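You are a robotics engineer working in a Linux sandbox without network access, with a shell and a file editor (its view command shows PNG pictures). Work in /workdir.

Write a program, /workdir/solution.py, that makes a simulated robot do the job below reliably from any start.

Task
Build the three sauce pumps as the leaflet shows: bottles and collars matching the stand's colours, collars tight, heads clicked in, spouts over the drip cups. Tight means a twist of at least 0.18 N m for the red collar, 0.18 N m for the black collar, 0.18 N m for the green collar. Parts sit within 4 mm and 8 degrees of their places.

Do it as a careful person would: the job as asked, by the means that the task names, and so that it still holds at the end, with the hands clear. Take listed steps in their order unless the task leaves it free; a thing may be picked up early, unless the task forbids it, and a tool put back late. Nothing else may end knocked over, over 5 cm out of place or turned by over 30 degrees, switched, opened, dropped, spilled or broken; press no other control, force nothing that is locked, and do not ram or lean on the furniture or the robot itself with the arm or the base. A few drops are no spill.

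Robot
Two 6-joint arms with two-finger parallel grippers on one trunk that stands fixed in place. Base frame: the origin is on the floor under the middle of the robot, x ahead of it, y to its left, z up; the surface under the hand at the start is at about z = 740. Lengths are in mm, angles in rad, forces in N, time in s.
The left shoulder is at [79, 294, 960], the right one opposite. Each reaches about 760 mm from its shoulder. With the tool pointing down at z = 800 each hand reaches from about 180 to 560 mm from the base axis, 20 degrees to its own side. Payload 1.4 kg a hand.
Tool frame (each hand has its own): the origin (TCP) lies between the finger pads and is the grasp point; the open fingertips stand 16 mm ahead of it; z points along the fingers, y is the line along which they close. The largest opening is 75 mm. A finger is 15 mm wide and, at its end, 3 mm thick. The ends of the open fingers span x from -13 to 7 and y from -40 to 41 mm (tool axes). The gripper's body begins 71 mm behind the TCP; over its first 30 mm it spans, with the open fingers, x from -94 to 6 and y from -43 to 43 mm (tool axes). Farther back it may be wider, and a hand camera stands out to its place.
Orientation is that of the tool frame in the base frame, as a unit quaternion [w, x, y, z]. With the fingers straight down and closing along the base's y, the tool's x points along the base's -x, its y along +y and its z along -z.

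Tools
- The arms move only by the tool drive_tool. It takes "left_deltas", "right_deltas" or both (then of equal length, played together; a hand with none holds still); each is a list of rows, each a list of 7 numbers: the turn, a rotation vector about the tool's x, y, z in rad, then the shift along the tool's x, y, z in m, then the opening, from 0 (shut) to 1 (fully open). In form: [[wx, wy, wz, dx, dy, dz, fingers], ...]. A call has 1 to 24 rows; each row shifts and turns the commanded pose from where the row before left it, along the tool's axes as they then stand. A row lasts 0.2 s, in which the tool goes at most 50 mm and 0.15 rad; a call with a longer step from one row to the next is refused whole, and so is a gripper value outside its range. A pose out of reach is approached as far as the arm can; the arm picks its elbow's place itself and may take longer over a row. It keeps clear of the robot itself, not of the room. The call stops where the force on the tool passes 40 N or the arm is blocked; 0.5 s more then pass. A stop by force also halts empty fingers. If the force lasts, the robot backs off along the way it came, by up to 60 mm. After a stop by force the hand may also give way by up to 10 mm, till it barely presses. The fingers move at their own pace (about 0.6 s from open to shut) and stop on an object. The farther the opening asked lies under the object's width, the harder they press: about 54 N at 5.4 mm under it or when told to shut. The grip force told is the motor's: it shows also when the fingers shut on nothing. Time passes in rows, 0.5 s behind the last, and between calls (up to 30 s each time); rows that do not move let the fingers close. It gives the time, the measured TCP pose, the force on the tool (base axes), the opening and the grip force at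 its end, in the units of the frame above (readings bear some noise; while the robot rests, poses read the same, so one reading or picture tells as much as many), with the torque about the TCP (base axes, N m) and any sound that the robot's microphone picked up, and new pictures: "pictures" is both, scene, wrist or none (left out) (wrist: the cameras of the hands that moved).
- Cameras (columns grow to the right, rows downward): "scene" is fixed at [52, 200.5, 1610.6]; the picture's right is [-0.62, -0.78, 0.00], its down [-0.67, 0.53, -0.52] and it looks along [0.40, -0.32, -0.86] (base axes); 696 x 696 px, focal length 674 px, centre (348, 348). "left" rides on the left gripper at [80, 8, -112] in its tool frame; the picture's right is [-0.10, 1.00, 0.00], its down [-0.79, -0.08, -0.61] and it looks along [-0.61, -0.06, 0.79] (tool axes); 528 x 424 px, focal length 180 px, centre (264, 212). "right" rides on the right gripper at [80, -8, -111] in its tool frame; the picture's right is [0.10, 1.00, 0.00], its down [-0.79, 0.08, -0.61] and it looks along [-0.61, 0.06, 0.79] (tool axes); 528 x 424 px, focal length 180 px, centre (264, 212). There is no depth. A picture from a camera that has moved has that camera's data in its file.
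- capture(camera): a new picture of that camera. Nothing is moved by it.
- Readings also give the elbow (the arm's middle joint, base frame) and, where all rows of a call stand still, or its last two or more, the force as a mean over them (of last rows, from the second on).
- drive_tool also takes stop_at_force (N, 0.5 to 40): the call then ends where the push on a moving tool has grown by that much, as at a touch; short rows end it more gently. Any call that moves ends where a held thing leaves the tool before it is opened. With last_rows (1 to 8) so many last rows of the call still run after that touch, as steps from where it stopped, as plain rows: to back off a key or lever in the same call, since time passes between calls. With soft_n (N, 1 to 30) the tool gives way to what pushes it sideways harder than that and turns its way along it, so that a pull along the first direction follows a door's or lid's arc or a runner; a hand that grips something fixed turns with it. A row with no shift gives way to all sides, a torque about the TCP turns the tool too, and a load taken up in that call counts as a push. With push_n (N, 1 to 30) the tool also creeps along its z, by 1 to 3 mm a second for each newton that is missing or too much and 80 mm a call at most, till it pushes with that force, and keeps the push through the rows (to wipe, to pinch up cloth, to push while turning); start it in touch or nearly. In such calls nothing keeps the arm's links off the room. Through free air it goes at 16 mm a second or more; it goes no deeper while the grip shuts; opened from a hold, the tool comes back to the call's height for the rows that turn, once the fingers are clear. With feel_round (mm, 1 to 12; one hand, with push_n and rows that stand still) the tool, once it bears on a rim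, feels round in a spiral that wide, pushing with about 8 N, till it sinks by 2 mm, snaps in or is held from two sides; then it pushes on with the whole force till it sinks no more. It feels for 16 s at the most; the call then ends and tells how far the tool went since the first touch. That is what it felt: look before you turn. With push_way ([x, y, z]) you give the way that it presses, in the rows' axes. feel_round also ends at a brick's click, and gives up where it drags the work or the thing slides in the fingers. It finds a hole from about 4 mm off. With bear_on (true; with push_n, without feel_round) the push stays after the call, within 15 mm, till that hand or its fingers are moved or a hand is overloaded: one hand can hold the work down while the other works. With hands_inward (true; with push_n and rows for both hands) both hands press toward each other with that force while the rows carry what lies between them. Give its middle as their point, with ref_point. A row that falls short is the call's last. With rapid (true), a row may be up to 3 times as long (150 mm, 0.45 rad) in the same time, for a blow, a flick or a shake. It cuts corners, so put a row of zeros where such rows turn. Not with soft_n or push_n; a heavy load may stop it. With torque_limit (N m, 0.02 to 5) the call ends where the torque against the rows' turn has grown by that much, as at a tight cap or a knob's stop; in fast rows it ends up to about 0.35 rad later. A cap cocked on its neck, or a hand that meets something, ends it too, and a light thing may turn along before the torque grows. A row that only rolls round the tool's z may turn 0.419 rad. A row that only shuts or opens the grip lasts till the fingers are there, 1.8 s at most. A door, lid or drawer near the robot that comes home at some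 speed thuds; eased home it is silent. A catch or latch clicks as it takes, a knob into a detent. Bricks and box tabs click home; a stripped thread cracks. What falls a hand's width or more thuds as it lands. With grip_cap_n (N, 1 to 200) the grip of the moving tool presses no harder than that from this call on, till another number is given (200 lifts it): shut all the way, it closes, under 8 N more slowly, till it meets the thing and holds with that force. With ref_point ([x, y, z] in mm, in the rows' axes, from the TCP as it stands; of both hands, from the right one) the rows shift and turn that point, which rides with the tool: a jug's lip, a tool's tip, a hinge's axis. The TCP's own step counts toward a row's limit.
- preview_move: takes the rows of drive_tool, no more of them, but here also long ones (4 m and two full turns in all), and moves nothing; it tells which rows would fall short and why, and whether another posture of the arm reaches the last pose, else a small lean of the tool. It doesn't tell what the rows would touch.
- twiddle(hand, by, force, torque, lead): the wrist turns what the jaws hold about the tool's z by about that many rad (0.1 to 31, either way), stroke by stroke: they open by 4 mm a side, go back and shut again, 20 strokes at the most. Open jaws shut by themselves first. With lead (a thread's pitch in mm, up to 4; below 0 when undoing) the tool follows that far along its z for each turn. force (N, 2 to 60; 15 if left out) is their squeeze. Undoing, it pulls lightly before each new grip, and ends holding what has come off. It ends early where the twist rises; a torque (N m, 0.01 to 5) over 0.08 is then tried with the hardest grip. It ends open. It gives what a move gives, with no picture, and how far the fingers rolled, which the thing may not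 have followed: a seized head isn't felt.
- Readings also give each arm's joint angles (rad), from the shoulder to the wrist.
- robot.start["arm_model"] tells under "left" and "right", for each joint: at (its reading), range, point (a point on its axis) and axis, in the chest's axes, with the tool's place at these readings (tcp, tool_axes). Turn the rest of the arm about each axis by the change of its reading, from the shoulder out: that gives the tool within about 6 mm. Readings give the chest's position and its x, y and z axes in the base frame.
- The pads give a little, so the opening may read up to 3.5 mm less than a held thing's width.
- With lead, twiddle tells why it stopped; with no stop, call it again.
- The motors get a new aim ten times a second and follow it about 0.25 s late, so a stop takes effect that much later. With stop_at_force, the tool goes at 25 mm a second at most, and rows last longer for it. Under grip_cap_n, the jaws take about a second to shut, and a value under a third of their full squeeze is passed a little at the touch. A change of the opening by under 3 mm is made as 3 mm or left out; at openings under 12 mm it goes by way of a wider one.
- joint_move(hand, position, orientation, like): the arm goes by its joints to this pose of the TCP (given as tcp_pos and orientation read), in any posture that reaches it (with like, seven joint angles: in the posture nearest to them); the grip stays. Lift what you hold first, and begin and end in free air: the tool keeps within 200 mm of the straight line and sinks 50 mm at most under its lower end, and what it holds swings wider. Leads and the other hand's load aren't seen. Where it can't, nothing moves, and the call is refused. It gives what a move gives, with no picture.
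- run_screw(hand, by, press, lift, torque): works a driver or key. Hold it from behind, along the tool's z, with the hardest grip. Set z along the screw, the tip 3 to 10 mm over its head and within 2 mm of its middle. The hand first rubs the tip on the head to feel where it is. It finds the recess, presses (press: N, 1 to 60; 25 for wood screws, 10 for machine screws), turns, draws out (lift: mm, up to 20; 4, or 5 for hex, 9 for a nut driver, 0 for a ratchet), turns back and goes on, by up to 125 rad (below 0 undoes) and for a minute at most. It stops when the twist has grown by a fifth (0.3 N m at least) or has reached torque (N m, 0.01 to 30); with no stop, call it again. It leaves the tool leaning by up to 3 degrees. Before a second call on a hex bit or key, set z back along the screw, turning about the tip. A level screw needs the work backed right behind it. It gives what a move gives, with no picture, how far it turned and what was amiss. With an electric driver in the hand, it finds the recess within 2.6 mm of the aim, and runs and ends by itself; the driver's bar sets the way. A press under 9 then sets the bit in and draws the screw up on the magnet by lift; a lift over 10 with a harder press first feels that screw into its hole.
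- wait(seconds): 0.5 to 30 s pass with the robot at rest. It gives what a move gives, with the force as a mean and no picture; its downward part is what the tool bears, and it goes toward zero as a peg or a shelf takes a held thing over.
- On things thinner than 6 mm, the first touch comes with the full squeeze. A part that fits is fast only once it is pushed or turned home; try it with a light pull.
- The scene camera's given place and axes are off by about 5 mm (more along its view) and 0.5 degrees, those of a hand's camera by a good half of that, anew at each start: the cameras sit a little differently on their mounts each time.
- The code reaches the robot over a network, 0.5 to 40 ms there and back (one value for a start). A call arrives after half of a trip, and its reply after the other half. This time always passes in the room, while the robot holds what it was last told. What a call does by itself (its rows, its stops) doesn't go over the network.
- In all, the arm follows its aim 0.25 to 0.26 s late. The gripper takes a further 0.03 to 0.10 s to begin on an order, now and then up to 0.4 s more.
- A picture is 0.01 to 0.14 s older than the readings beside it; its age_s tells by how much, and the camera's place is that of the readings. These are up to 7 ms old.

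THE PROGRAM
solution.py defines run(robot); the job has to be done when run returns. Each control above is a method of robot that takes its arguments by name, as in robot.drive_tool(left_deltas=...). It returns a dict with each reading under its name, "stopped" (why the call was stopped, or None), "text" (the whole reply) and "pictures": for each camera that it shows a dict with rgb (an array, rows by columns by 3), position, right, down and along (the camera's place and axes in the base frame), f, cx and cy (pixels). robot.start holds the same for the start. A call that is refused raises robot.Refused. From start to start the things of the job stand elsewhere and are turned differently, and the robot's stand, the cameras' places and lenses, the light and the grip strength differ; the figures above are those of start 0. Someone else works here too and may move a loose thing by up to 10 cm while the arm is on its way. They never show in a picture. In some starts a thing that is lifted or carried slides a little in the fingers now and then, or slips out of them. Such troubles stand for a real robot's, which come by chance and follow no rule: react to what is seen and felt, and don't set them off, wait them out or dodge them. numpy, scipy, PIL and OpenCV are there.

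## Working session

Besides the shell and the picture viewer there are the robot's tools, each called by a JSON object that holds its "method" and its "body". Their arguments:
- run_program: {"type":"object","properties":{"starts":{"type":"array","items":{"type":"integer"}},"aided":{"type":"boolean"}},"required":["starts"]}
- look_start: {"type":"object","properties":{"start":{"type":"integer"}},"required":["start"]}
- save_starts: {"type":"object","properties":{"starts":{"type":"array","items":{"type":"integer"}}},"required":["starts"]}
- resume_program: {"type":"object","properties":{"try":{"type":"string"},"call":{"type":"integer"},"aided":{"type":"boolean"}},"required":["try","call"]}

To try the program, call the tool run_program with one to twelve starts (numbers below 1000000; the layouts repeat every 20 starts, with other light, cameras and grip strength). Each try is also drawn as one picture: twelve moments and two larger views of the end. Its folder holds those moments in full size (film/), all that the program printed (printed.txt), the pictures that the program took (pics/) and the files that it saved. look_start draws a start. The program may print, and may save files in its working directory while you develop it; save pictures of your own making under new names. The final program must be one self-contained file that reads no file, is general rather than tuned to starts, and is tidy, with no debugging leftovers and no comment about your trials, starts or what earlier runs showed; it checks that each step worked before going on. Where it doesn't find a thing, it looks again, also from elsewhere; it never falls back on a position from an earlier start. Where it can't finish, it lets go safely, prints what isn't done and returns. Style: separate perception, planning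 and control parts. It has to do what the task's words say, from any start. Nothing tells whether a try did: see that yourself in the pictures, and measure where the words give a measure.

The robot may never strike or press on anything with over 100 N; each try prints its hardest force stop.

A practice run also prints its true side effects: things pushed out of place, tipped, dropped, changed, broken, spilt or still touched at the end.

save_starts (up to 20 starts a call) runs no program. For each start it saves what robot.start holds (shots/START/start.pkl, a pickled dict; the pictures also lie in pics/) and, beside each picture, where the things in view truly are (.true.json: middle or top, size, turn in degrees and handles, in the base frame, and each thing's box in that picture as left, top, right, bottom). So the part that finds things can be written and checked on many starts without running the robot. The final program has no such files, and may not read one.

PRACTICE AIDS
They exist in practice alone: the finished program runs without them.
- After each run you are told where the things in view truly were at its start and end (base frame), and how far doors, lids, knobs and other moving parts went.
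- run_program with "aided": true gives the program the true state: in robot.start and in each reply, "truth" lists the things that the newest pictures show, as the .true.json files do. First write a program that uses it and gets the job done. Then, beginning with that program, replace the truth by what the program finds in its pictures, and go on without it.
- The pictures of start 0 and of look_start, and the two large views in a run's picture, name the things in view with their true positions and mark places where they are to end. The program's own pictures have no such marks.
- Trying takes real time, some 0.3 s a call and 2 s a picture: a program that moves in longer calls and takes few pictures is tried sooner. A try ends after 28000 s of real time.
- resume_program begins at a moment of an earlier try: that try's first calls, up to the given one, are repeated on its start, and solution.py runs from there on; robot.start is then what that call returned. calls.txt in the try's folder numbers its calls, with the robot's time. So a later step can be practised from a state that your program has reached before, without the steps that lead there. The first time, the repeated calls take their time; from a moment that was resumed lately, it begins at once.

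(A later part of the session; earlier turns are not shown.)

```bash
cd /workdir; cat src/f_track.py src/k_looking.py src/e_world.py
```

```text
from f_detect import *

# ======================================================================================================================
# Perception: keeping track of the parts that are known
# ======================================================================================================================

FINE, COARSE = (2.5, 1.2, 0.7, 0.6), (6, 3, 1.5, 1, 0.7)


def farthest_shift(part, pose):
    """How far a part's surface would have to go for it to take this pose; a turn that does not show is left out."""
    if not part.kind.turns:
        pose = frame(rot_between(part.pose[:3, 2], pose[:3, 2]) @ part.pose[:3, :3], pose[:3, 3])
    return norm(apply(pose, part.kind.corners) - apply(part.pose, part.kind.corners)).max()


def refit_resting(world, part, views, turn=2 * DEG, way=1.5, may_flip=False):
    """Corrects the pose of a part that lies loose, if the views bear it out."""
    scene = world.all_but(part)
    fit = fit_part(views, part, scene, turn, way, (3, 1.5, 1, 0.7))
    if may_flip and part.kind.name in ("bottle", "drip cup", "collar"):
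        rival = fit_part(views, Part(part.kind, flipped(part.kind, part.pose)), scene, turn, 2 * way, COARSE)
        P('  flip', fit.support, rival.support)  #dbg
        upright_bias = 0.05 * np.sign(np.round(part.pose[2, 2]))
        fit = rival if rival.support > max(0.4, fit.support + 0.02 + upright_bias) else fit
    if may_flip and part.kind is HEAD:
        rivals = [fit_part(views, Part(HEAD, pose), scene, 4 * turn, way, COARSE) for pose in spun(part.pose, 10)]
        rival = max(rivals, key=lambda fit: fit.merit)
        P('  spin', fit.merit, rival.merit)  #dbg
        fit = rival if rival.merit > fit.merit + 0.05 * fit.count else fit
    P('  refit', part.kind, pose_step(part.pose @ shift(part.shape.centre), fit.pose @ shift(part.shape.centre)) * D6, fit.count, fit.support)  #dbg
    if fit.good:
        part.pose = fit.pose
    snap(views[0], [part], world.bodies(), 'refit', part.middle)  #dbg
    return fit


def refit_seated(world, part, views, way, along=()):
    """Corrects the place of a part that stands plumb, and of those that go along with it.

    way is the doubt about it: one number, or one along the first view's line of sight and one across it.
    """
    centre = on_axis(part.shape.centre[2])
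    sight, deep = axes_from(EZ, apply(part.pose, centre) - views[0].eye), np.broadcast_to(way, 2)
    covariance = block_diag(np.diag(np.square([0.001, 0.001, 0.03])), sight * np.square([deep[1], deep[0], 0.4]) @ sight.T)
    fit = fit_body(views, part, [body for body in world.all_but(part) if body not in along], covariance, FINE, centre, along)
    P('  seated' if not along else '  track', part.kind, apply(fit.pose, centre) - apply(part.pose, centre), fit.count, fit.support)  #dbg
    if fit.usable:
        moved = upright(apply(fit.pose, centre) * (1, 1, 0) + part.pose[2, 3] * EZ, heading(fit.pose[:3, 0]))
        motion = moved @ inverse(part.pose)
        for body in (part, *along):
            body.pose = motion @ body.pose
    return fit


def refit_level(world, collar, views):
    """A loose collar rests higher by up to a pitch, as the starts of the threads happen to meet."""
    def support(pose):
        return fit_body(views, Body(collar.shape, pose), world.all_but(collar), spread(0.002, 0.3), FINE[1:]).support

    higher = shift(0.8 * THREAD_PITCH * EZ) @ collar.pose
    if support(higher) > support(collar.pose) + 0.1:
        collar.pose = higher


def refit_head(world, head, views, reach=np.pi):
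    """Turns a seated head to where the views show its spout. Till it is clicked in, it leans and swings freely."""
    scene, covariance = world.all_but(head), np.diag(np.square([0.05, 0.05, 0.15, 0.7, 0.7, 0.8]))
    angles = heading(head.pose[:3, 0]) + np.arange(-reach, reach, 12 * DEG)
    fit = max((fit_body(views, Body(head.shape, pose), scene, covariance, (4, 2, 1, 0.7), np.zeros(3))
               for pose in upright(head.pose[:3, 3], angles)), key=lambda fit: fit.merit)
    P('  head', pose_step(head.pose, fit.pose) * D6, 'heading', np.degrees(heading(fit.pose[:3, 0])), fit.count, fit.support, tell_truth(head))  #dbg
    if fit.good:
        head.pose = upright(head.pose[:3, 3], heading(fit.pose[:3, 0]))
    return fit


def steer_by(world, arm, view, stack, point):
    """Corrects the hand's pose, across the line of sight to a point, by where a pump's parts show in its view."""
    sight = axes_from(point - view.eye, EZ)
    covariance = block_diag((0.25 * DEG) ** 2 * np.eye(3), sight * np.square([1.5, 1.5, 0.1]) @ sight.T)
    fit = fit_body([view], stack[0], [body for body in world.all_but(stack[0]) if body not in stack], covariance, FINE,
                   apply(inverse(stack[0].pose), point), stack[1:])
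    P('  steer', apply(fit.pose @ inverse(stack[0].pose), point) - point, fit.count, fit.support)  #dbg
    if fit.usable:
        back = stack[0].pose @ inverse(fit.pose)
        view.pose = back @ view.pose
        arm.saw_tool_at(back @ arm.tool)


def fit_held(world, arm, view, swing, slide, widths):
    """The held part's pose, if it may have swung between the pads and slid across the line of sight."""
    part, tool = arm.held, arm.tool[:3, :3]
    sight = axes_from(apply(part.pose, arm.site) - view.eye, tool[:, 1])
    covariance = block_diag(tool * np.square([0.7 * DEG, swing, 0.7 * DEG]) @ tool.T,
                            sight * np.square([slide, 0.5, 0.05]) @ sight.T)
    return fit_body([view], part, world.all_but(part), covariance, widths, arm.site)


def set_held(arm, pose):
    P('  in hand', arm.held.kind, pose_step(arm.in_hand @ shift(arm.site), inverse(arm.tool) @ pose @ shift(arm.site)) * D6)  #dbg
    arm.held.pose, arm.in_hand = pose, inverse(arm.tool) @ pose


def refit_held(world, arm, view):
    fit = fit_held(world, arm, view, 0.7 * DEG, 1.2, FINE)
    if fit.good:
        set_held(arm, fit.pose)


def notice_slip(world, arm, view):
    """Corrects the held part's pose in the hand only if another one fits clearly better; tells whether it did.

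    A picture hardly shows a slip along the line of sight, so that share is inferred: things slip downward.
    """
    part = arm.held
    firm = fit_held(world, arm, view, 0.3 * DEG, 0.4, FINE[1:])
    slipped = max((fit_held(world, arm, view, *doubt) for doubt in (
        (3 * DEG, 2, FINE), (8 * DEG, 5, COARSE), (20 * DEG, 8, (12, *COARSE)))), key=lambda fit: fit.support)
    moved = farthest_shift(part, slipped.pose)
    P('  slip?', firm.count, firm.support, slipped.count, slipped.support, moved)  #dbg
    slid = slipped.good and slipped.support - firm.support > max(0.37 * slipped.support, 5.5 / slipped.count) and moved > 1
    if slid:
        site, closing = apply(part.pose, arm.site), arm.tool[:3, 1]
        sight, down = unit(site - view.eye), closing * closing[2] - EZ
        shown = down - sight * (sight @ down)
        fall = max(0, (apply(slipped.pose, arm.site) - site) @ shown / (shown @ shown + 0.05))
        set_held(arm, shift(fall * (sight @ down) * sight) @ slipped.pose)
        refit_held(world, arm, view)
    snap(view, [part], world.all_but(None), 'slipped' if slid else 'held', part.middle)  #dbg
    return slid


def check_loose_parts(world, views, low, high):
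    """Corrects the loose parts between two corners, and strikes out those that the views show to be gone."""
    for part in world.loose():
        near = best_views(views, part, 5) if (part.middle > low).all() and (part.middle < high).all() else []
        if near:
            fit = refit_resting(world, part, near, 4 * DEG, 2.5, may_flip=True)
            if fit.count > 60 and fit.support < 0.3:
                world.parts.remove(part)
                P('  struck out', part.kind, part.middle)  #dbg


def seat_of(world, part, colour):
    """The pose, nearest in its heading, at which a part sits in a pump."""
    name = part.kind.name
    lowest = {"collar": TIGHT_LEVEL, "head": CLICKED_LEVEL}.get(name, FITTINGS[name].seat)
    highest = FITTINGS[name].seat + THREAD_PITCH * (name == "collar")
    level = lowest if part.fast else np.clip(part.pose[2, 3], lowest, highest)
    return upright(world.spot(name, colour, level), heading(part.pose[:3, 0]))


def spout_miss(head):
    """The angle by which a head has to turn for its spout to be over the cup."""
    return wrap(SPOUT_HEADING - heading(head.pose[:3, 0]))


def is_done(part):
    """Whether a part that sits in its pump needs no more work."""
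    if part.kind is HEAD:
        return part.fast and abs(spout_miss(part)) < 5 * DEG
    return part.fast or part.kind.name != "collar"


def sits_right(world, part, views):
    """Whether the views bear out that a part sits in its pump; its pose and those of the parts under it follow them."""
    name = part.kind.name
    stack, part.pose = world.stack(name, part.station), seat_of(world, part, part.station)
    if part.kind is HEAD:
        refit_seated(world, stack[0], views, 1.5, stack[1:])
        part.pose = seat_of(world, part, part.station)
        fit = refit_head(world, part, views)
        snap(views[0], [Body(part.shape, fit.pose)], world.all_but(part), 'sits', part.middle)  #dbg
        return fit.support > 0.42 and gap_between(fit.pose, part.pose)[0] < 3.5
    if stack:
        refit_seated(world, part, views, 1.5, stack)
    if name == "collar" and not part.fast:
        refit_level(world, part, views)
    seat = seat_of(world, part, part.station)
    seated = refit_seated(world, part, views, 0.5 if stack else 2.0)
    free = fit_body(views, part, world.all_but(part), spread(10 * DEG, 5), COARSE)
    P('  sits?', part.kind, part.pose[:3, 3] - seat[:3, 3], np.degrees(heading(part.pose[:3, 0])), seated.count, seated.support, 'free', free.support, pose_step(part.pose, free.pose) * D6, tell_truth(part))  #dbg
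    snap(views[0], [part], world.bodies(), 'sits', part.middle)  #dbg
    if free.good and free.support > seated.support + 0.15 and farthest_shift(part, free.pose) > FITTINGS[name].snug:
        part.pose = free.pose
        return False
    return seated.support > 0.2 and norm(part.pose[:2, 3] - seat[:2, 3]) < 3.7


def check_pumps(world, views):
    """Strikes out each pump whose bottle the views show to be gone from its pocket."""
    for colour in STATION_Y:
        bottle = world.seated("bottle", colour)
        if bottle:
            fit = fit_body(best_views(views, bottle, 4), bottle, world.all_but(bottle), spread(0.02, 1.5), (3, 1.5, 1, 0.7))
            P('  pump', colour, fit.count, fit.support)  #dbg
            if fit.count > 100 and fit.support < 0.2:
                world.parts = [part for part in world.parts if part.station != colour or part.kind is CUP]


def recognise_seated(world):
    """Gives a station to each part that was taken for loose but sits in an empty place of a pump."""
    for name, colour in itertools.product(FITTINGS, STATION_Y):
        for part in world.loose():
            if part.kind.name == name and part.kind.colour in ("", colour) and all(world.stack(name, colour)):
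                if part.kind is SPRING and part.pose[2, 2] < 0:
                    part.pose = flipped(SPRING, part.pose)
                leeway = max(FITTINGS[name].snug, 3.5)
                if not world.seated(name, colour) and farthest_shift(part, seat_of(world, part, colour)) < leeway:
                    part.station = colour
from j_control import *

# ======================================================================================================================
# Control: looking
# ======================================================================================================================

WORK_LOW, WORK_HIGH = np.array([-232.0, -470, -9]), np.array([262.0, 450, 135])
STRAY = np.array([70.0, 80, 0])
ROOM_LOW, ROOM_HIGH = np.array([-260.0, -560, -6]), np.array([330.0, 660, 230])


def grid_over(low, high, step=40.0):
    x, y = np.meshgrid(np.arange(low[0], high[0] + 1, step), np.arange(low[1], high[1] + 1, step))
    return np.stack([x, y, 0 * x + 10], -1).reshape(-1, 3)


class Lookout:
    """Takes pictures, moving the hands for them where need be, and brings the world's record in line with them."""

    def __init__(self, control, random):
        self.control, self.world, self.random = control, control.world, random
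        self.last_view = {}

    def look(self, arm, *unsure):
        """A hand camera's view, located by what rests in it, the unsure parts aside."""
        before = arm.tool  #dbg
        view = self.last_view[arm] = hand_view(self.world, arm, self.control.picture(arm.name), unsure)
        P('  look' if view.located else 'NOT LOCATED', arm.name[0], view.fit.count, view.fit.support, pose_step(before, arm.tool) * D6)  #dbg
        return view

    def glance(self, arm):
        """A hand camera's view, placed by the readings alone."""
        return View(self.control.picture(arm.name), arm.tool @ arm.mount,
                    GRIPPER.bodies(inverse(arm.mount), arm.opening)[:3])

    def look_from_above(self):
        view = scene_view(self.world, self.control.picture("scene"))
        follow_board(self.world, view)
        return view

    def find_mount(self, arm):
        pictures, openings = [], []
        for width in (MAX_OPENING, 25):
            self.control.set_fingers(arm, width)
            self.control.rest(arm)
            pictures.append(self.control.picture(arm.name))
            openings.append(arm.opening)
        arm.mount = fit_mount(arm, pictures, openings).pose

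    def look_around(self, points, count, heights=(160, 240), arms=None, earlier=()):
        """Views of these points from new sides, by whichever hand gets the better ones."""
        views, bodies = [], self.world.bodies()

        def seen_from(view):
            quality = sight_quality(view, points, view.pose, view.covered(view.robot, 8))
            return view.eye, quality * in_sight(bodies, view.eye, points)

        seen = [seen_from(view) for view in earlier]
        for _ in range(count):
            options = [(gain * (1 if joint_way(arm.q, HOME) > 60 else 0.6), arm, q) for arm in arms or self.world.arms
                       for q, gain in plan_look(self.world, arm, self.last_view[arm], points, seen, heights, self.random)]
            for _, arm, q in sorted(options, key=lambda option: -option[0])[:8]:
                try:
                    self.control.go(arm, q)
                except Setback:
                    continue
                view = self.look(arm)
                seen.append(seen_from(view))
                if view.located:
                    views.append(view)
                break
        return views

    def survey(self):
        """Calibrates the arms and finds the leaflet, the heaps and the parts."""
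        world, (left, right) = self.world, self.world.arms
        first = scene_view(world, self.control.robot.start["pictures"]["scene"])
        locate_scene_camera(world, first)
        behind = Shape(UNKNOWN).box((BOARD_HALF[0] + 30, -600, TABLE_Z), (400, 600, 300)).finish()
        beside = Shape(UNKNOWN).box((-300, BOARD_HALF[1] + 70, TABLE_Z), (400, 700, 190)).finish()
        world.unseen = [Body(behind, np.eye(4)), Body(beside, np.eye(4))]
        views = []
        for arm in world.arms:
            self.find_mount(arm)
            views.append(self.look(arm))
        views, points = [view for view in views if view.located], grid_over(WORK_LOW + 40, WORK_HIGH - 30)
        views += self.look_around(points[points[:, 1] > 80], 6, (190, 260), [left], views)
        views += self.look_around(points[points[:, 1] < 200], 2, (190, 260), [right], views)
        views += self.look_around(points[points[:, 1] < 200], 7, (150, 230), [right], views)
        self.control.park(right)
        views.append(scene_view(world, self.control.picture("scene")))
        locate_scene_camera(world, views[-1])
        first.pose = world.scene_pose
        leaflet = find_leaflet(views + [first])
        world.obstacles, world.unseen = ([leaflet], []) if leaflet else ([], world.unseen[:1])
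        find_missing(world, views, WORK_LOW, WORK_HIGH, ["bottle"])
        world.obstacles += find_heaps(world, views + [first], ROOM_LOW, ROOM_HIGH)
        find_missing(world, views, WORK_LOW, WORK_HIGH)
        P('SURVEY leaflet', leaflet and leaflet.pose[:3, 3], 'missing', *world.missing())  #dbg
        if world.missing():
            views += self.look_around(points, 5, (110, 200), earlier=views)
            find_missing(world, views, WORK_LOW, WORK_HIGH)
            P('SURVEY missing', *world.missing())  #dbg

    def search(self, place=None):
        """Takes stock anew of the parts about a place, or of all."""
        low, high = WORK_LOW - STRAY, WORK_HIGH + STRAY + self.world.board_shift() * EX
        points = grid_over(low + 80, high - 60)
        if place is not None:
            low, high = np.maximum(place - (160, 160, 400), low), np.minimum(place + (160, 160, 400), high)
            points = grid_over(low + 40, high - 30, 30)
        self.look_from_above()
        views = self.look_around(points, 14 if place is None else 5, (130, 230))
        for arm in self.world.arms:
            self.control.park(arm)
        views.append(self.look_from_above())
        check_loose_parts(self.world, views, low, high)
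        check_pumps(self.world, views)
        find_missing(self.world, views, low, high + 50 * EZ)
        recognise_seated(self.world)
        P('SEARCHED', place, 'missing', *self.world.missing())  #dbg
from d_vision import *
from dbg import P, D6, snap, tell_truth, describe, checkpoint  #dbg

# ======================================================================================================================
# Perception: what is known of the room, and where the hands' cameras are in it
# ======================================================================================================================


class World:
    """unseen holds room that is shunned till it has been looked at, and doubted the places where a part was not.

    first_place is the pose at which the board lay at the start.
    """

    def __init__(self, base_pose):
        self.base_pose = base_pose
        self.arms = [ArmState(name, base_pose) for name in ("left", "right")]
        self.parts, self.obstacles, self.unseen, self.doubted = [], [], [], []
        self.scene_pose, self.first_place = None, np.eye(4)
        self.rejected = []  #dbg

    def bodies(self, without=()):
        """All that rests in the room."""
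        held = [arm.held for arm in self.arms]
        return FIXTURE + self.obstacles + [p for p in self.parts if p not in held and p not in without]

    def all_but(self, part):
        """Everything else that may hide a part, held things too."""
        return FIXTURE + self.obstacles + [p for p in self.parts if p is not part]

    def other(self, arm):
        return self.arms[1 - self.arms.index(arm)]

    def missing(self):
        return list((Counter(KIT) - Counter(part.kind for part in self.parts)).elements())

    def loose(self):
        return [body for body in self.bodies() if isinstance(body, Part) and body.station is None]

    def seated(self, name, colour):
        return next((part for part in self.parts if part.kind.name == name and part.station == colour), None)

    def stack(self, name, colour):
        """The parts of a pump that guide the named one, the foremost first."""
        return [self.seated(guide, colour) for guide in FITTINGS[name].guides]

    def spot(self, name, colour, level):
        """The point at a level on the axis along which the named part goes in."""
        for guide in self.stack(name, colour)[:1]:
            return apply(guide.pose, on_axis(level - guide.pose[2, 3]))
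        return np.array([RING_X if name == CUP.name else POCKET_X, STATION_Y[colour], level])

    def board_shift(self):
        """How far the rack has come from its first place."""
        rack = np.array([RACK_X, HOLDER_YS[1], 0])
        return norm(apply(self.first_place, rack) - rack)

    def forget(self, part):
        self.parts.remove(part)
        self.doubted.append(part.middle)


def fit_mount(arm, pictures, openings):
    """Finds where the hand's camera sits from the outlines of the fingers."""
    views = [View(picture, arm.mount) for picture in pictures]

    def measure(pose, about):
        pairs = []
        for view, opening in zip(views, openings):
            view.pose, bodies = pose, GRIPPER.bodies(np.eye(4), opening)[:3]
            edges = Edges(view, bodies[:2], bodies)
            pairs.append((edges, -edges.jacobian(about)))
        return pairs

    return fit_pose(arm.mount, np.zeros(3), spread(0.1 * DEG, 1.5), measure, (5, 3, 2, 1, 0.7))


def hand_view(world, arm, picture, unsure=()):
    """A hand camera's picture with its true pose, found from what rests in it; the arm's calibration learns from it."""
    tool_in_camera = inverse(arm.mount)
    guess, pivot = arm.tool @ arm.mount, tool_in_camera[:3, 3]
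    view = View(picture, guess, GRIPPER.bodies(tool_in_camera, arm.opening)[:3], world.other(arm).bodies())
    scene, doubt = world.bodies(), arm.model.doubt(arm.q)
    if arm.held:
        scene = scene + [Body(arm.held.shape, arm.tool @ arm.in_hand)]
    blur = view.focal * (np.sqrt(doubt.diagonal()[:3].max()) + np.sqrt(doubt.diagonal()[3:].max()) / 300)
    marks = FIXTURE if len(Edges(view, FIXTURE, scene)) > 350 else world.bodies(unsure)
    fit = fit_camera(view, marks, scene, doubt, (2.5, 1.2, 0.7), pivot) if blur < 3.5 else Fit(guess, None)
    if fit.support < 0.45:
        first, view.pose = fit, guess
        search_camera(view, 4 * doubt, pivot)
        fit = max(first, fit_camera(view, marks, scene, doubt, (6, 3, 1.5, 1, 0.7), pivot), key=lambda f: f.support)
    view.located = fit.support > 0.33 and fit.count > 25
    view.pose, view.fit = fit.pose if view.located else guess, fit
    if view.located:
        arm.saw_tool_at(view.pose @ tool_in_camera, fit.information / 4 + np.linalg.inv(spread(0.1, 100)))
    return view


def scene_view(world, picture):
    view = View(picture, world.base_pose @ picture_pose(picture) if world.scene_pose is None else world.scene_pose)
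    view.others = [body for arm in world.arms for body in arm.bodies()]
    return view


def locate_scene_camera(world, view):
    world.scene_pose = fit_camera(view, FIXTURE, world.bodies(), spread(0.03, 15), (8, 4, 2, 1, 0.7)).pose


def follow_board(world, view):
    """The board is loose. If the fixed camera shows it pushed, all that does not ride on it gets its new place."""
    others = [body for body in world.all_but(None) if body not in FIXTURE]

    def fit(turn, way, widths):
        covariance = np.diag(np.square([1e-5, 1e-5, turn, way, way, 1e-3]))
        return fit_body([view], FIXTURE[0], others, covariance, widths, along=FIXTURE[1:])

    still, pushed = fit(1e-5, 1e-3, (1,)), fit(0.05, 20, (14, 7, 3, 1.5, 1))
    if pushed.support < max(0.3, still.support + 0.08):
        return
    back = inverse(pushed.pose)
    P('BOARD MOVED', pose_step(np.eye(4), pushed.pose) * D6, still.support, pushed.support)  #dbg
    view.pose = world.scene_pose = back @ world.scene_pose
    world.first_place = back @ world.first_place
    for body in world.obstacles + world.unseen + [part for part in world.loose() if ground(part.middle) < 0]:
        body.pose = back @ body.pose
    for arm in world.arms:
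        arm.model.move_frame(back)
        arm.seen_miss = np.zeros(6)
```

```bash
cd /workdir; cat src/f_detect.py; cat src/j_control.py
```

```text
from e_world import *

# ======================================================================================================================
# Perception: finding the loose things
# ======================================================================================================================


STAR = np.array([way for way in itertools.product((-1, 0, 1), repeat=3) if any(way)], float)


def ramp(value, low, high):
    return np.clip((value - low) / (high - low), 0, 1)


def blurred(image, sigma):
    return cv2.GaussianBlur(np.asarray(image, np.float32), (0, 0), sigma)


def find_leaflet(views):
    """The leaflet as a body, from the step in brightness along its outline; None if it does not show."""
    t = np.linspace(-0.92, 0.92, 12)
    u, v = np.r_[t, t, -1 + 0 * t, 1 + 0 * t], np.r_[0 * t, 1 + 0 * t, 0.5 + t / 2, 0.5 + t / 2]
    outward = np.repeat([[0, -1], [0, 1], [-1, 0], [1, 0]], len(t), 0) / (LEAFLET_HALF, LEAFLET_LENGTH)
    pairs = np.vstack([leaflet_face(*(np.c_[u, v] + way * outward).T) for way in (-8, 8)])
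    paper = []
    for view in views:
        level = cv2.morphologyEx(np.log(view.balanced().min(-1) + 10), cv2.MORPH_CLOSE, np.ones((5, 5)))
        paper.append(np.where(view.covered(view.robot + FIXTURE, 3), np.nan, blurred(level, 1)).astype(np.float32))

    def score(places):
        points, total = apply(upright(np.c_[places[:, :2], np.full(len(places), TABLE_Z)], places[:, 2]), pairs), 0
        for view, level in zip(views, paper):
            pixels, depth = view.project(points)
            inner, outer = np.split(np.where(view.inside(pixels, depth), sample(level, pixels), np.nan), 2, 1)
            total = total + np.nansum(np.clip(inner - outer, -0.05, 0.15), 1)
        return total

    grid = np.stack(np.meshgrid(np.arange(140.0, 320, 8), np.arange(-330.0, 331, 8), np.arange(-0.5, 0.51, 0.04)), -1)
    grid = grid.reshape(-1, 3)
    best = grid[np.concatenate([score(part) for part in np.array_split(grid, 8)]).argmax()]
    leaflet = Body(leaflet_shape(), upright((best[0], best[1], TABLE_Z), best[2]))
    fit = fit_body(views, leaflet, FIXTURE, np.diag(np.r_[3e-4, 3e-4, 0.03, 8, 8, 0.1] ** 2), (5, 3, 1.5, 1))
    return Body(leaflet.shape, fit.pose) if fit.support > 0.4 and fit.count > 40 else None


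def render(view, bodies, step=2):
    """Depth and material of these bodies and the table, at every step-th pixel."""
    rows, columns = np.mgrid[:view.size[1] // step, :view.size[0] // step]
    rays = view.rays(np.c_[columns.ravel(), rows.ravel()] * step + (step - 1) / 2)
    covered = view.covered(bodies, 1)[::step, ::step][:rows.shape[0], :rows.shape[1]].ravel()
    depth, material = np.full(len(rays), np.inf), np.zeros(len(rays), int)
    depth[covered], material[covered], _ = first_hits(bodies, view.eye, rays[covered])
    return depth.reshape(rows.shape), material.reshape(rows.shape)


def local_level(image, weight, sigma):
    """The smooth level of an image among the weighted pixels; small things that stand out are left out of it."""
    small, weight = (cv2.resize(a.astype(np.float32), None, fx=0.25, fy=0.25, interpolation=cv2.INTER_AREA)
                     for a in (image * weight, weight))
    small, trust = small / np.maximum(weight, 1e-6), weight
    for tolerance in (0.12, 0.06, 0.04):
        level = blurred(small * trust, sigma / 4) / np.maximum(blurred(trust, sigma / 4), 1e-6)
        trust = weight / (1 + ((small - level) / tolerance) ** 4)
    return cv2.resize(level, image.shape[::-1], interpolation=cv2.INTER_LINEAR)


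class Evidence:
    """For each material and each pixel of a view: whether a part of it shows there (-1 to 1), and how much that says."""

    def __init__(self, view, bodies):
        self.view = view
        depth, behind = render(view, bodies)
        self.depth, self.behind = (cv2.resize(a, tuple(view.size), interpolation=cv2.INTER_NEAREST)
                                   for a in (np.minimum(depth, 1e4).astype(np.float32), behind.astype(np.uint8)))
        self.free = ~view.covered(view.robot, 3)
        self.on_table = self.depth > 9e3
        red, green, blue = cv2.split(np.log(blurred(view.balanced(), 0.7) + 6))
        self.warm, self.yellow, light = red - green, green - blue, (red + green + blue) / 3
        board = (self.behind == BROWN) & self.free & (np.abs(self.warm - 0.3) < 0.15)
        self.light = light - (np.percentile(light[board], 70) if board.sum() > 300 else 4.6)
        self.neutral = 1 - ramp(np.hypot(self.warm, self.yellow), 0.14, 0.26)

    def near(self, mask, pixels):
        return cv2.dilate(mask.astype(np.uint8), np.ones((2 * pixels + 1,) * 2, np.uint8)) > 0

    def _coloured(self, material):
        if material == YELLOW:
            return ramp(self.yellow, 0.45, 0.7) * (1 - ramp(self.warm, 0.45, 0.6)) * ramp(self.warm, -0.1, 0.05)
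        return ramp(self.warm, 0.5, 0.75) if material == RED else ramp(-self.warm, 0.15, 0.35)

    def _black(self):
        share = (1 - ramp(np.hypot(self.warm, self.yellow) + 0.12 * self.light, 0.12, 0.24)) * ramp(-self.light, -0.1, 0.3)
        return share, np.where((self.behind == GREY) & ~self.on_table & (share > 0.3), 0.1, 1)

    def _white(self):
        table = self.on_table & self.free & (self.neutral > 0.5) & (self.light > -0.1)
        tint = self.warm + self.yellow
        stands_out = self.light - local_level(self.light, table, 14) + tint - local_level(tint, table, 20)
        on_board = self.neutral * ramp(self.light, -0.25, 0.1)
        share = np.where(self.on_table, self.neutral * (0.3 * ramp(np.abs(stands_out), 0.03, 0.1) +
                                                        0.7 * ramp(stands_out, 0.03, 0.12)), on_board)
        unclear = self.near(self.on_table, 1) & self.near(~self.on_table, 1) | (self.behind == GREY) & ~self.on_table
        return share, np.where(unclear & (self.neutral > 0.5), 0, np.where(self.on_table, 0.6, 1))

    def _coil(self):
        level = self.view.balanced().mean(-1)
        speckle = blurred(np.abs(level - cv2.medianBlur(level, 5)), 1.0)
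        plain = self.free & ((self.behind == BROWN) | self.on_table)
        speckle = speckle / max(np.median(speckle[plain]), 0.25)
        borders = cv2.morphologyEx(self.behind, cv2.MORPH_GRADIENT, np.ones((5, 5), np.uint8)) > 0
        greyer = 1 - ramp(self.warm + self.yellow, 0.25, 0.5)
        share = np.where(self.on_table, 1, greyer) * ramp(speckle, 1.4, 3.2)
        return share, np.where((borders | ~plain) & (share > 0.3), 0.03, 1)

    def votes(self, material):
        """Weighted vote, weight and depth of what is known, as the channels of one image."""
        if material in (RED, GREEN, YELLOW):
            share, weight = self._coloured(material), 1.0
        else:
            share, weight = {BLACK: self._black, WHITE: self._white, COIL: self._coil}[material]()
        unclear = self.near(self.behind == material, 1) | self.near((self.behind == PAPER) | (self.behind == UNKNOWN), 3)
        weight = weight * self.free * np.where(unclear, share < 0.3, 1)
        weight = weight * (1 - 0.7 * sum(self._coloured(m) for m in (RED, GREEN, YELLOW) if m != material).clip(0, 1))
        return cv2.merge([np.asarray(a, np.float32) for a in ((2 * share - 1) * weight, weight, self.depth)])


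def vote(evidence, images, points):
    """How much the views agree that a table of points lies within parts, from -1 to 1."""
    total = np.zeros(points.shape[:-1] + (2,), np.float32)
    for seen, image in zip(evidence, images):
        view = seen.view
        local = cv2.transform(points, inverse(view.pose)[:3].astype(np.float32))
        depth = np.maximum(local[..., 2], 1)
        pixels = local[..., :2] * (np.float32(view.focal) / depth)[..., None] + view.centre.astype(np.float32)
        found = cv2.remap(image, pixels, None, cv2.INTER_NEAREST)
        sharpness = (depth > 15) * (depth < found[..., 2] + 3) / (1 + (depth / np.float32(1.6 * view.focal)) ** 2)
        total += found[..., :2] * sharpness[..., None]
    return total[..., 0] / (total[..., 1] + 0.35)


class Cloud:
    """The votes of some views for one material, on a grid over a part of the room."""

    def __init__(self, evidence, material, low, high, step):
        self.low, self.step = np.asarray(low, float), step
        self.points = np.stack(np.meshgrid(*[np.arange(a, b, step, dtype=np.float32) for a, b in zip(low, high)],
                                           indexing="ij"), -1)
        table = self.points.reshape(len(self.points), -1, 3)
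        self.values = vote(evidence, [seen.votes(material) for seen in evidence], table).reshape(self.points.shape[:3])

    def at(self, points):
        places = np.moveaxis((points - self.low) / self.step, -1, 0)
        return ndimage.map_coordinates(self.values, places, order=1, cval=-1.0)

    def clear(self, body, margin):
        """Takes the votes out of and around a body."""
        corners = (apply(body.pose, body.shape.corners) - self.low) / self.step
        block = tuple(slice(max(int(a) - 3, 0), max(int(b) + 4, 0)) for a, b in zip(corners.min(0), corners.max(0)))
        values = self.values[block]
        distance = body.distance(self.points[block].reshape(-1, 3), margin + 1).reshape(values.shape)
        values[distance < margin] = np.minimum(values[distance < margin], 0)
        values[distance < -1.5] = -1

    def peaks(self, size, count):
        smooth = ndimage.gaussian_filter(self.values, 0.45 * size / self.step, mode="constant", cval=-1)
        found = np.nonzero((smooth == ndimage.maximum_filter(smooth, 5)) & (smooth > 0.02))
        return self.points[found][np.argsort(-smooth[found])[:count]].astype(float)

    def likeness(self, kind, poses):
        """How well a part at each pose fills the votes, stands out from them, and could lie still."""
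        filled = self.at(apply(poses, kind.core)).mean(-1) - np.maximum(self.at(apply(poses, kind.halo)), 0).mean(-1)
        resting = np.exp(40 * (kind.nearest_rest(poses)[..., 2] - 1))
        resting = resting * np.where(poses[..., 2, 2] > 0.9, 2 if kind.stands else 1, 1)
        return filled + 0.08 * resting - 0.02 * np.clip(np.abs(kind.hover(poses)) - 1, 0, 8)

    def matches(self, kind, peak, random):
        """The few poses about a peak at which a part of this kind is most likely, with their likeness."""
        turns = Rotation.random(400 if kind.turns == 0 else 1500, random).as_matrix()
        poses = frame(turns, peak - turns @ kind.anchor)
        poses = np.concatenate([poses, shift(-kind.hover(poses)[:, None] * EZ) @ poses])
        poses, found = poses[np.argsort(-self.likeness(kind, poses))[:200]], []
        while len(poses) and len(found) < 4:
            pose = poses[0]
            unlike = poses[:, :3, 2] @ pose[:3, 2] < 0.7
            poses = poses[unlike | (poses[:, :3, 0] @ pose[:3, 0] < 0.7) & (kind.turns == 1)]
            for scale in 0.75 ** np.arange(9):
                steps = np.vstack([np.zeros(6), random.normal(size=(50, 6))]) * scale * np.repeat([0.22, 5], 3)
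                trials = pose @ shift(kind.anchor) @ frame(rot(steps[:, :3]), steps[:, 3:]) @ shift(-kind.anchor)
                likeness = self.likeness(kind, trials)
                pose = trials[likeness.argmax()]
            found.append((likeness.max(), kind, pose))
        return found


def find_heaps(world, views, low, high):
    """Bodies about what is coloured and too big to be a part, such as a cloth."""
    scene, heaps = world.bodies(), []
    evidence = [Evidence(view, scene) for view in views]
    clouds = [Cloud(evidence, material, low, high, 8.0) for material in (RED, GREEN, YELLOW)]
    labels, count = ndimage.label(ndimage.binary_opening(np.max([cloud.values for cloud in clouds], 0) > 0.3))
    for points in (clouds[0].points[labels == k + 1] for k in range(count)):
        if len(points) > 800:
            shape, cells = Shape(UNKNOWN), np.floor(points[:, :2] / 64)
            for cell in np.unique(cells, axis=0):
                inside = points[(cells == cell).all(1)]
                inside = np.vstack([inside, inside * (1, 1, 0) + TABLE_Z * EZ])
                outer = inside[np.unique((inside @ unit(STAR).T).argmax(0))]
                shape.hull(*[outer + 5 * way for way in np.vstack([np.eye(3), -np.eye(3)])])
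            heaps.append(Body(shape.finish(), np.eye(4)))
    return heaps


def best_views(views, body, count):
    """The views that show the most of a body."""
    def worth(view):
        pixels, depth = view.project(body.middle)
        shown = view.inside(pixels, depth, -30) and len(Edges(view, [body], FIXTURE + [body]))
        return shown * view.focal / (abs(depth) + 100)

    worths = np.array([worth(view) for view in views])
    return [views[k] for k in np.argsort(-worths)[:count] if worths[k] > 0]


def laid_to_rest(kind, pose):
    """The nearest pose at which the part lies still on the ground, or stands plumb in a holder."""
    pose = turned(pose, rot_between(kind.nearest_rest(pose), EZ), apply(pose, kind.anchor))
    hover = kind.hover(pose)
    if kind is TUBE and pose[2, 2] > 0.9 and norm(IN_RACK - pose[:3, 3]).min() < 9:
        return shift((IN_RACK[0, 2] - pose[2, 3]) * EZ) @ pose
    return shift(-hover * EZ) @ pose if hover < 4 else pose


def flipped(kind, pose):
    return turned(pose, rot(np.pi * pose[:3, 0]), apply(pose, kind.shape.centre))


def spun(pose, count):
    """The pose turned about its own axis, in so many steps all round."""
    return pose @ upright(np.zeros(3), np.arange(1, count) * 2 * np.pi / count)


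def fit_part(views, part, scene, turn, way, widths):
    """The best fit near the part's pose; one at rest is preferred to a free one that is hardly better."""
    free = fit_body(views, part, scene, spread(turn, way), widths)
    resting = laid_to_rest(part.kind, free.pose)
    if gap_between(resting, free.pose)[1] > 2.5 * turn:
        return free
    level = fit_body(views, Body(part.shape, resting), scene, np.diag(np.r_[0.004, 0.004, turn, way, way, 0.4] ** 2),
                     widths[-3:])
    level.support += 0.03
    return max(free, level, key=lambda fit: fit.support)


def find_parts(world, views, wanted, low, high):
    """Adds to the world those of the wanted kinds, all of one material, that the views show."""
    scene, random = world.bodies(), np.random.default_rng(0)
    cloud = Cloud([Evidence(view, scene) for view in views], wanted[0].material, low, high, 4.0)
    for body in scene:
        cloud.clear(body, 0)
    wanted, found = list(wanted), []
    groups = [[option for kind in dict.fromkeys(wanted) for option in cloud.matches(kind, peak, random)]
              for peak in cloud.peaks(wanted[0].thickness, 4 + 2 * len(wanted))]
    while wanted and groups:
        groups = [sorted(((cloud.likeness(kind, pose), kind, pose) for _, kind, pose in group if kind in wanted),
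                         key=lambda option: -option[0]) for group in groups]
        groups = sorted(filter(None, groups), key=lambda group: group[0][0])
        if not groups or groups[-1][0][0] < -0.1:
            break
        rivals = groups.pop()
        rivals = [option[1:] for option in rivals[:4] if option[0] > rivals[0][0] - 0.25]
        if rivals[0][0].turns != 1:
            kind, pose = rivals[0]
            rivals.append((kind, flipped(kind, pose)))
        rivals += [(kind, turn) for kind, pose in rivals if kind is HEAD for turn in spun(pose, 2)]
        near, judged = best_views(views, Part(*rivals[0]), 7), []
        for kind, pose in rivals:
            fit = fit_part(near, Part(kind, pose), scene, 0.2, 4, (3, 1.5, 1, 0.7))
            judged.append((2 * fit.support + cloud.likeness(kind, fit.pose), fit, kind))
        merit, fit, kind = max(judged, key=lambda entry: entry[0])
        part = Part(kind, fit.pose)
        part.debug = (merit, fit.support, fit.count, sorted(round(j[0], 2) for j in judged))  #dbg
        doubts = sum(norm(part.middle - place) < 15 for place in world.doubted)
        known = any((other.distance(apply(part.pose, kind.core), 1) < 0).mean() > 0.35
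                    for other in world.parts + found if other.kind.name == kind.name)
        if merit > 0.95 + 0.15 * doubts and fit.support > 0.3 and not known:
            found.append(part)
            wanted.remove(kind)
            scene.append(part)
            cloud.clear(part, 6)
        else:  #dbg
            world.rejected.append(part)  #dbg
    world.parts += found
    for part in found: P('  found', part.kind, part.middle, 'up', part.pose[2, 2], np.array(part.debug[:2]) * 10, tell_truth(part))  #dbg


def find_racked_tubes(world, views):
    """Tubes that hang in the rack hardly stand out from the table behind them, so each hole is tried by outlines."""
    for tube in (Part(TUBE, upright(place)) for place in IN_RACK):
        near = best_views(views, tube, 7)
        if near and TUBE in world.missing() and all(norm(part.middle - tube.middle) > 20 for part in world.parts):
            fit = fit_part(near, tube, world.bodies(), 0.03, 1, (2, 1, 0.7))
            if fit.count > 120 and fit.support > 0.42:
                world.parts.append(Part(TUBE, fit.pose))
                world.parts[-1].debug = (2, fit.support, fit.count, [])  #dbg
                P('  found racked', tube.middle, fit.support)  #dbg


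def find_missing(world, views, low, high, names=tuple(FITTINGS)):
    """Adds to the world the missing parts, of these names, that the views show between two corners."""
    if TUBE.name in names:
        find_racked_tubes(world, views)
    for name in ("bottle", "drip cup", "collar", "tube", "spring"):
        missing = [kind for kind in world.missing() if kind.name in names]
        missing = [kind for kind in missing if kind.name == name or (name, kind) == ("tube", HEAD)]
        for material in dict.fromkeys(kind.material for kind in missing):
            find_parts(world, views, [kind for kind in missing if kind.material == material], low, high)
from i_plans import *

# ======================================================================================================================
# Control
# ======================================================================================================================

HOME = np.array([-0.75, -0.1, 1.75, 1.2, 1.57, -0.4])
LIGHT_PUSH, SINK_PER_ROW = 3.0, 1.9


class Setback(Exception):
    """A step did not come off; the job looks again, about the place if one is given, and tries anew."""

    def __init__(self, reason, place=None):
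        super().__init__(reason)
        self.place = place


def reading_pose(reply, name):
    w, x, y, z = reply[f"{name}_orientation"]
    return frame(Rotation.from_quat([x, y, z, w]).as_matrix(), reply[f"{name}_tcp_pos"])


class Controller:
    """Drives the arms to poses on the board and keeps the world's record of them up to date."""

    def __init__(self, robot, world):
        self.robot, self.world = robot, world
        self.fingers = {arm: min(1.0, robot.start[f"{arm.name}_opening"] / MAX_OPENING) for arm in world.arms}
        self.reply = self._note(robot.start)
        for arm in world.arms:
            arm.mount = inverse(reading_pose(robot.start, arm.name)) @ picture_pose(robot.start["pictures"][arm.name])

    def _note(self, reply):
        for arm in self.world.arms:
            arm.q = arm.chain.sharpen(np.delete(reply[f"{arm.name}_joint angles"], 2), reply[f"{arm.name}_tcp_pos"])
            arm.opening = reply[f"{arm.name}_opening"]
            if arm.held:
                arm.held.pose = arm.tool @ arm.in_hand
        return reply

    def picture(self, camera):
        return self.robot.capture(camera=camera)["pictures"][camera]

    def force(self, arm):
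        return np.array(self.reply.get(f"{arm.name}_mean force") or self.reply[f"{arm.name}_wrist_force"])

    def twist(self, arm):
        return self.reply[f"{arm.name}_wrist_torque"][2]

    def _listen(self, arm):
        """A head that the hand works on snaps as it goes home, and pops as it comes out again."""
        sounds = re.findall(r"snap|click|pop", self.reply["text"].partition("heard")[2])
        heads = [part for part in self.world.parts if part.kind is HEAD and part.station]
        if sounds and heads:
            min(heads, key=lambda head: norm(head.pose[:3, 3] - arm.tool[:3, 3])).fast = sounds[-1] != "pop"

    @staticmethod
    def check_reach(arm, steps):
        """Refuses rows that would stretch the arm out, since it cannot be steered there."""
        poses = itertools.accumulate(frame(rot(steps[:, :3]), steps[:, 3:]), np.matmul, initial=arm.chain.forward(arm.q))
        bend = arm.chain.inverse(np.array(list(poses)))[0][:, 2] - ELBOW_SET
        if bend.min() < min(bend[0] - 0.02, LEAST_BEND - 0.06):
            raise Setback("out of reach")

    def drive(self, arm, steps, **options):
        """Plays rows of turn and shift, in rad and mm."""
        self.check_reach(arm, np.asarray(steps))
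        rows = [[*map(float, step[:3]), *map(float, step[3:] / 1000), self.fingers[arm]] for step in np.asarray(steps)]
        for first in range(0, len(rows), 24):
            try:
                reply = self.robot.drive_tool(**{f"{arm.name}_deltas": rows[first:first + 24]}, **options)
            except self.robot.Refused as refusal:
                raise Setback(str(refusal)) from refusal
            self.reply = self._note(reply)
            self._listen(arm)
            self._check_hold(arm)
            if reply["stopped"]:
                raise Setback(reply["stopped"], arm.tool[:3, 3])
            if "would meet" in reply["text"]:
                raise Setback("the robot is in its own way")

    def _check_hold(self, arm):
        part = arm.held
        if part and arm.opening < 2.5:
            self.world.parts.remove(part)
            arm.held = None
            raise Setback(f"the {part.kind} has left the hand", part.middle)
        if part and arm.opening < arm.held_width - 4:
            arm.held_width = arm.opening
            raise Setback(f"the {part.kind} has shifted in the hand")

    def rest(self, arm, rows=2, **options):
        self.drive(arm, np.zeros((rows, 6)), **options)

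    def set_fingers(self, arm, width, **options):
        self.fingers[arm] = float(np.clip(width / MAX_OPENING, 0, 1))
        self.rest(arm, 1, **options)

    def shut(self, arm, force):
        self.set_fingers(arm, 0, grip_cap_n=force)
        self.rest(arm)

    def release(self, arm, width):
        arm.held = None
        self.set_fingers(arm, width)
        self.rest(arm)

    @staticmethod
    def steps_along(arm, postures, pace, gentle=True):
        """Rows that lead through closely spaced postures at a pace in mm a row, starting and ending gently."""
        poses = arm.chain.forward(postures)
        small = pose_step(poses[:-1], poses[1:])
        length = np.r_[0, np.cumsum(np.maximum(norm(small[:, 3:]), min(pace, 40) / 0.12 * norm(small[:, :3])))] + 1e-9
        marks = [0.0]
        while marks[-1] < length[-1]:
            room = min(marks[-1], length[-1] - marks[-1])
            marks.append(marks[-1] + (min(pace, 8 + 0.7 * room) if gentle else pace))
        marks = np.array(marks) * length[-1] / marks[-1]
        poses = arm.chain.forward(np.stack([np.interp(marks, length, column) for column in postures.T], -1))
        local = inverse(poses[:-1]) @ poses[1:]
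        return np.c_[rotvec(local[:, :3, :3]), local[:, :3, 3]]

    def follow(self, arm, path, pace):
        """Goes through free air along straight ways between postures."""
        fine = np.vstack([np.linspace(a, b, 40) for a, b in zip([arm.q, *path[1:]], path[1:])])
        self.drive(arm, self.steps_along(arm, fine, pace))
        if joint_way(arm.q, path[-1]) > 14:
            self.drive(arm, self.steps_along(arm, np.linspace(arm.q, path[-1], 10), pace))

    def go(self, arm, posture):
        """Takes the arm to a posture by a free way, with the other arm out of it."""
        if posture is not HOME:
            self.park(self.world.other(arm))
        legs = plan_path(Space(self.world, arm), posture)
        if not legs:
            raise Setback("no free way")
        for path, pace in legs:
            self.follow(arm, path, pace)

    def park(self, arm):
        if joint_way(arm.q, HOME) > 60:
            self.go(arm, HOME)

    def glide(self, arm, goal, pace=15.0, **options):
        """Moves the tool straight to a pose."""
        if arm.model.solve(goal)[1] < -0.03:
            raise Setback("out of reach")
        start, end = arm.chain.forward(np.array([arm.q, arm.readings_for(goal)]))
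        postures = arm.chain.inverse(blend(start, end, np.linspace(0, 1, 12)))[0]
        self.drive(arm, self.steps_along(arm, postures, pace, pace > 8), **options)

    def settle(self, arm, goal, tolerance=1.0, tries=3):
        """Glides to a pose in free air, and on till the readings agree with it."""
        for _ in range(tries):
            way, turn = gap_between(arm.tool, goal)
            if way < tolerance and turn < tolerance * 0.6 * DEG:
                return
            self.glide(arm, goal)

    @staticmethod
    def downward(arm, force):
        """The options of a call that pushes straight down."""
        return {"push_n": force, "push_way": [float(v) for v in -arm.tool[2, :3]]}

    def press(self, arm, force, rows):
        self.rest(arm, rows, **self.downward(arm, force))

    def sink(self, arm, distance):
        """Lowers the tool with a light push till it has gone that far or is held up; gives how far it went."""
        start, gone = arm.tool[2, 3], 0.0
        while gone < distance - 1.5:
            rows = int(np.clip((distance - gone) / SINK_PER_ROW + 0.5, 2, 12))
            self.press(arm, LIGHT_PUSH, rows)
            before, gone = gone, start - arm.tool[2, 3]
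            P('  sink', rows, gone - before, self.force(arm))  #dbg
            if gone - before < 0.4 * SINK_PER_ROW * rows:
                break
        return gone

    def swing(self, arm, centre, angle, rise=0.0):
        """Turns the tool about the vertical through a point, and lets it rise or sink meanwhile."""
        shares = np.linspace(0, 1, int(abs(angle) / 0.1) + 3)[1:]
        poses = [shift(t * rise * EZ) @ turned(arm.tool, rot(t * angle * EZ), centre) for t in shares]
        self.drive(arm, self.steps_along(arm, np.array([arm.q, *map(arm.readings_for, poses)]), 40, False))
```

```bash
cd /workdir; ls runs | tail -30; cat dev/log.sh dev/sum.sh; dev/sum.sh 042_start18 'TASK|SETBACK|SEARCH|SURVEY' 150 | head -80
```

```text
036_start12
036_start19
036_start2
036_start4
036_start5
037_start21
037_start22
038_start1
039_start1
040_start0
040_start14
040_start15
040_start3
040_start6
040_start7
040_start8
040_start9
041_start3
042_start0
042_start10
042_start11
042_start13
042_start15
042_start16
042_start17
042_start18
042_start2
042_start3
042_start4
042_start8
#!/bin/bash
# log.sh RUN_START first last [pattern]
sed -E 's/^\[ *([0-9]+) +[0-9]+s cpu *[0-9]+\]/\1/; s/ +/ /g; s/\[ /[/g; s/ \]/]/g' /workdir/runs/$1/out.txt | awk -v a=$2 -v b=$3 '$1>=a && $1<=b' | grep -E "${4:-.}" | cut -c1-${5:-170}
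#!/bin/bash
# sum.sh RUN [pattern]
for d in /workdir/runs/$1_start*; do echo "== $(basename $d) $(tail -1 $d/out.txt | cut -c1-22) $(tail -3 $d/printed.txt | tr '\n' ' ' | cut -c1-150)"; grep -E "${2:-SETBACK|BOARD|EARLY|missing .|NOT LOC|Traceback|struck}" $d/out.txt | sed -E 's/^\[ *([0-9]+) +[0-9]+s cpu *[0-9]+\]/\1/; s/ +/ /g' | cut -c1-${3:-130}; grep -E "heard: .*(thud|crack)|stopped" $d/replies.txt | sed -E 's/(left|right) joints allow[^]]*\]//; s/push_way[^]]*\]//' | cut -c1-170; done
== 042_start18_start*  tail: cannot open '/workdir/runs/042_start18_start*/out.txt' for reading: No such file or directory
tail: cannot open '/workdir/runs/042_start18_start*/printed.txt' for reading: No such file or directory
grep: /workdir/runs/042_start18_start*/out.txt: No such file or directory
grep: /workdir/runs/042_start18_start*/replies.txt: No such file or directory
```

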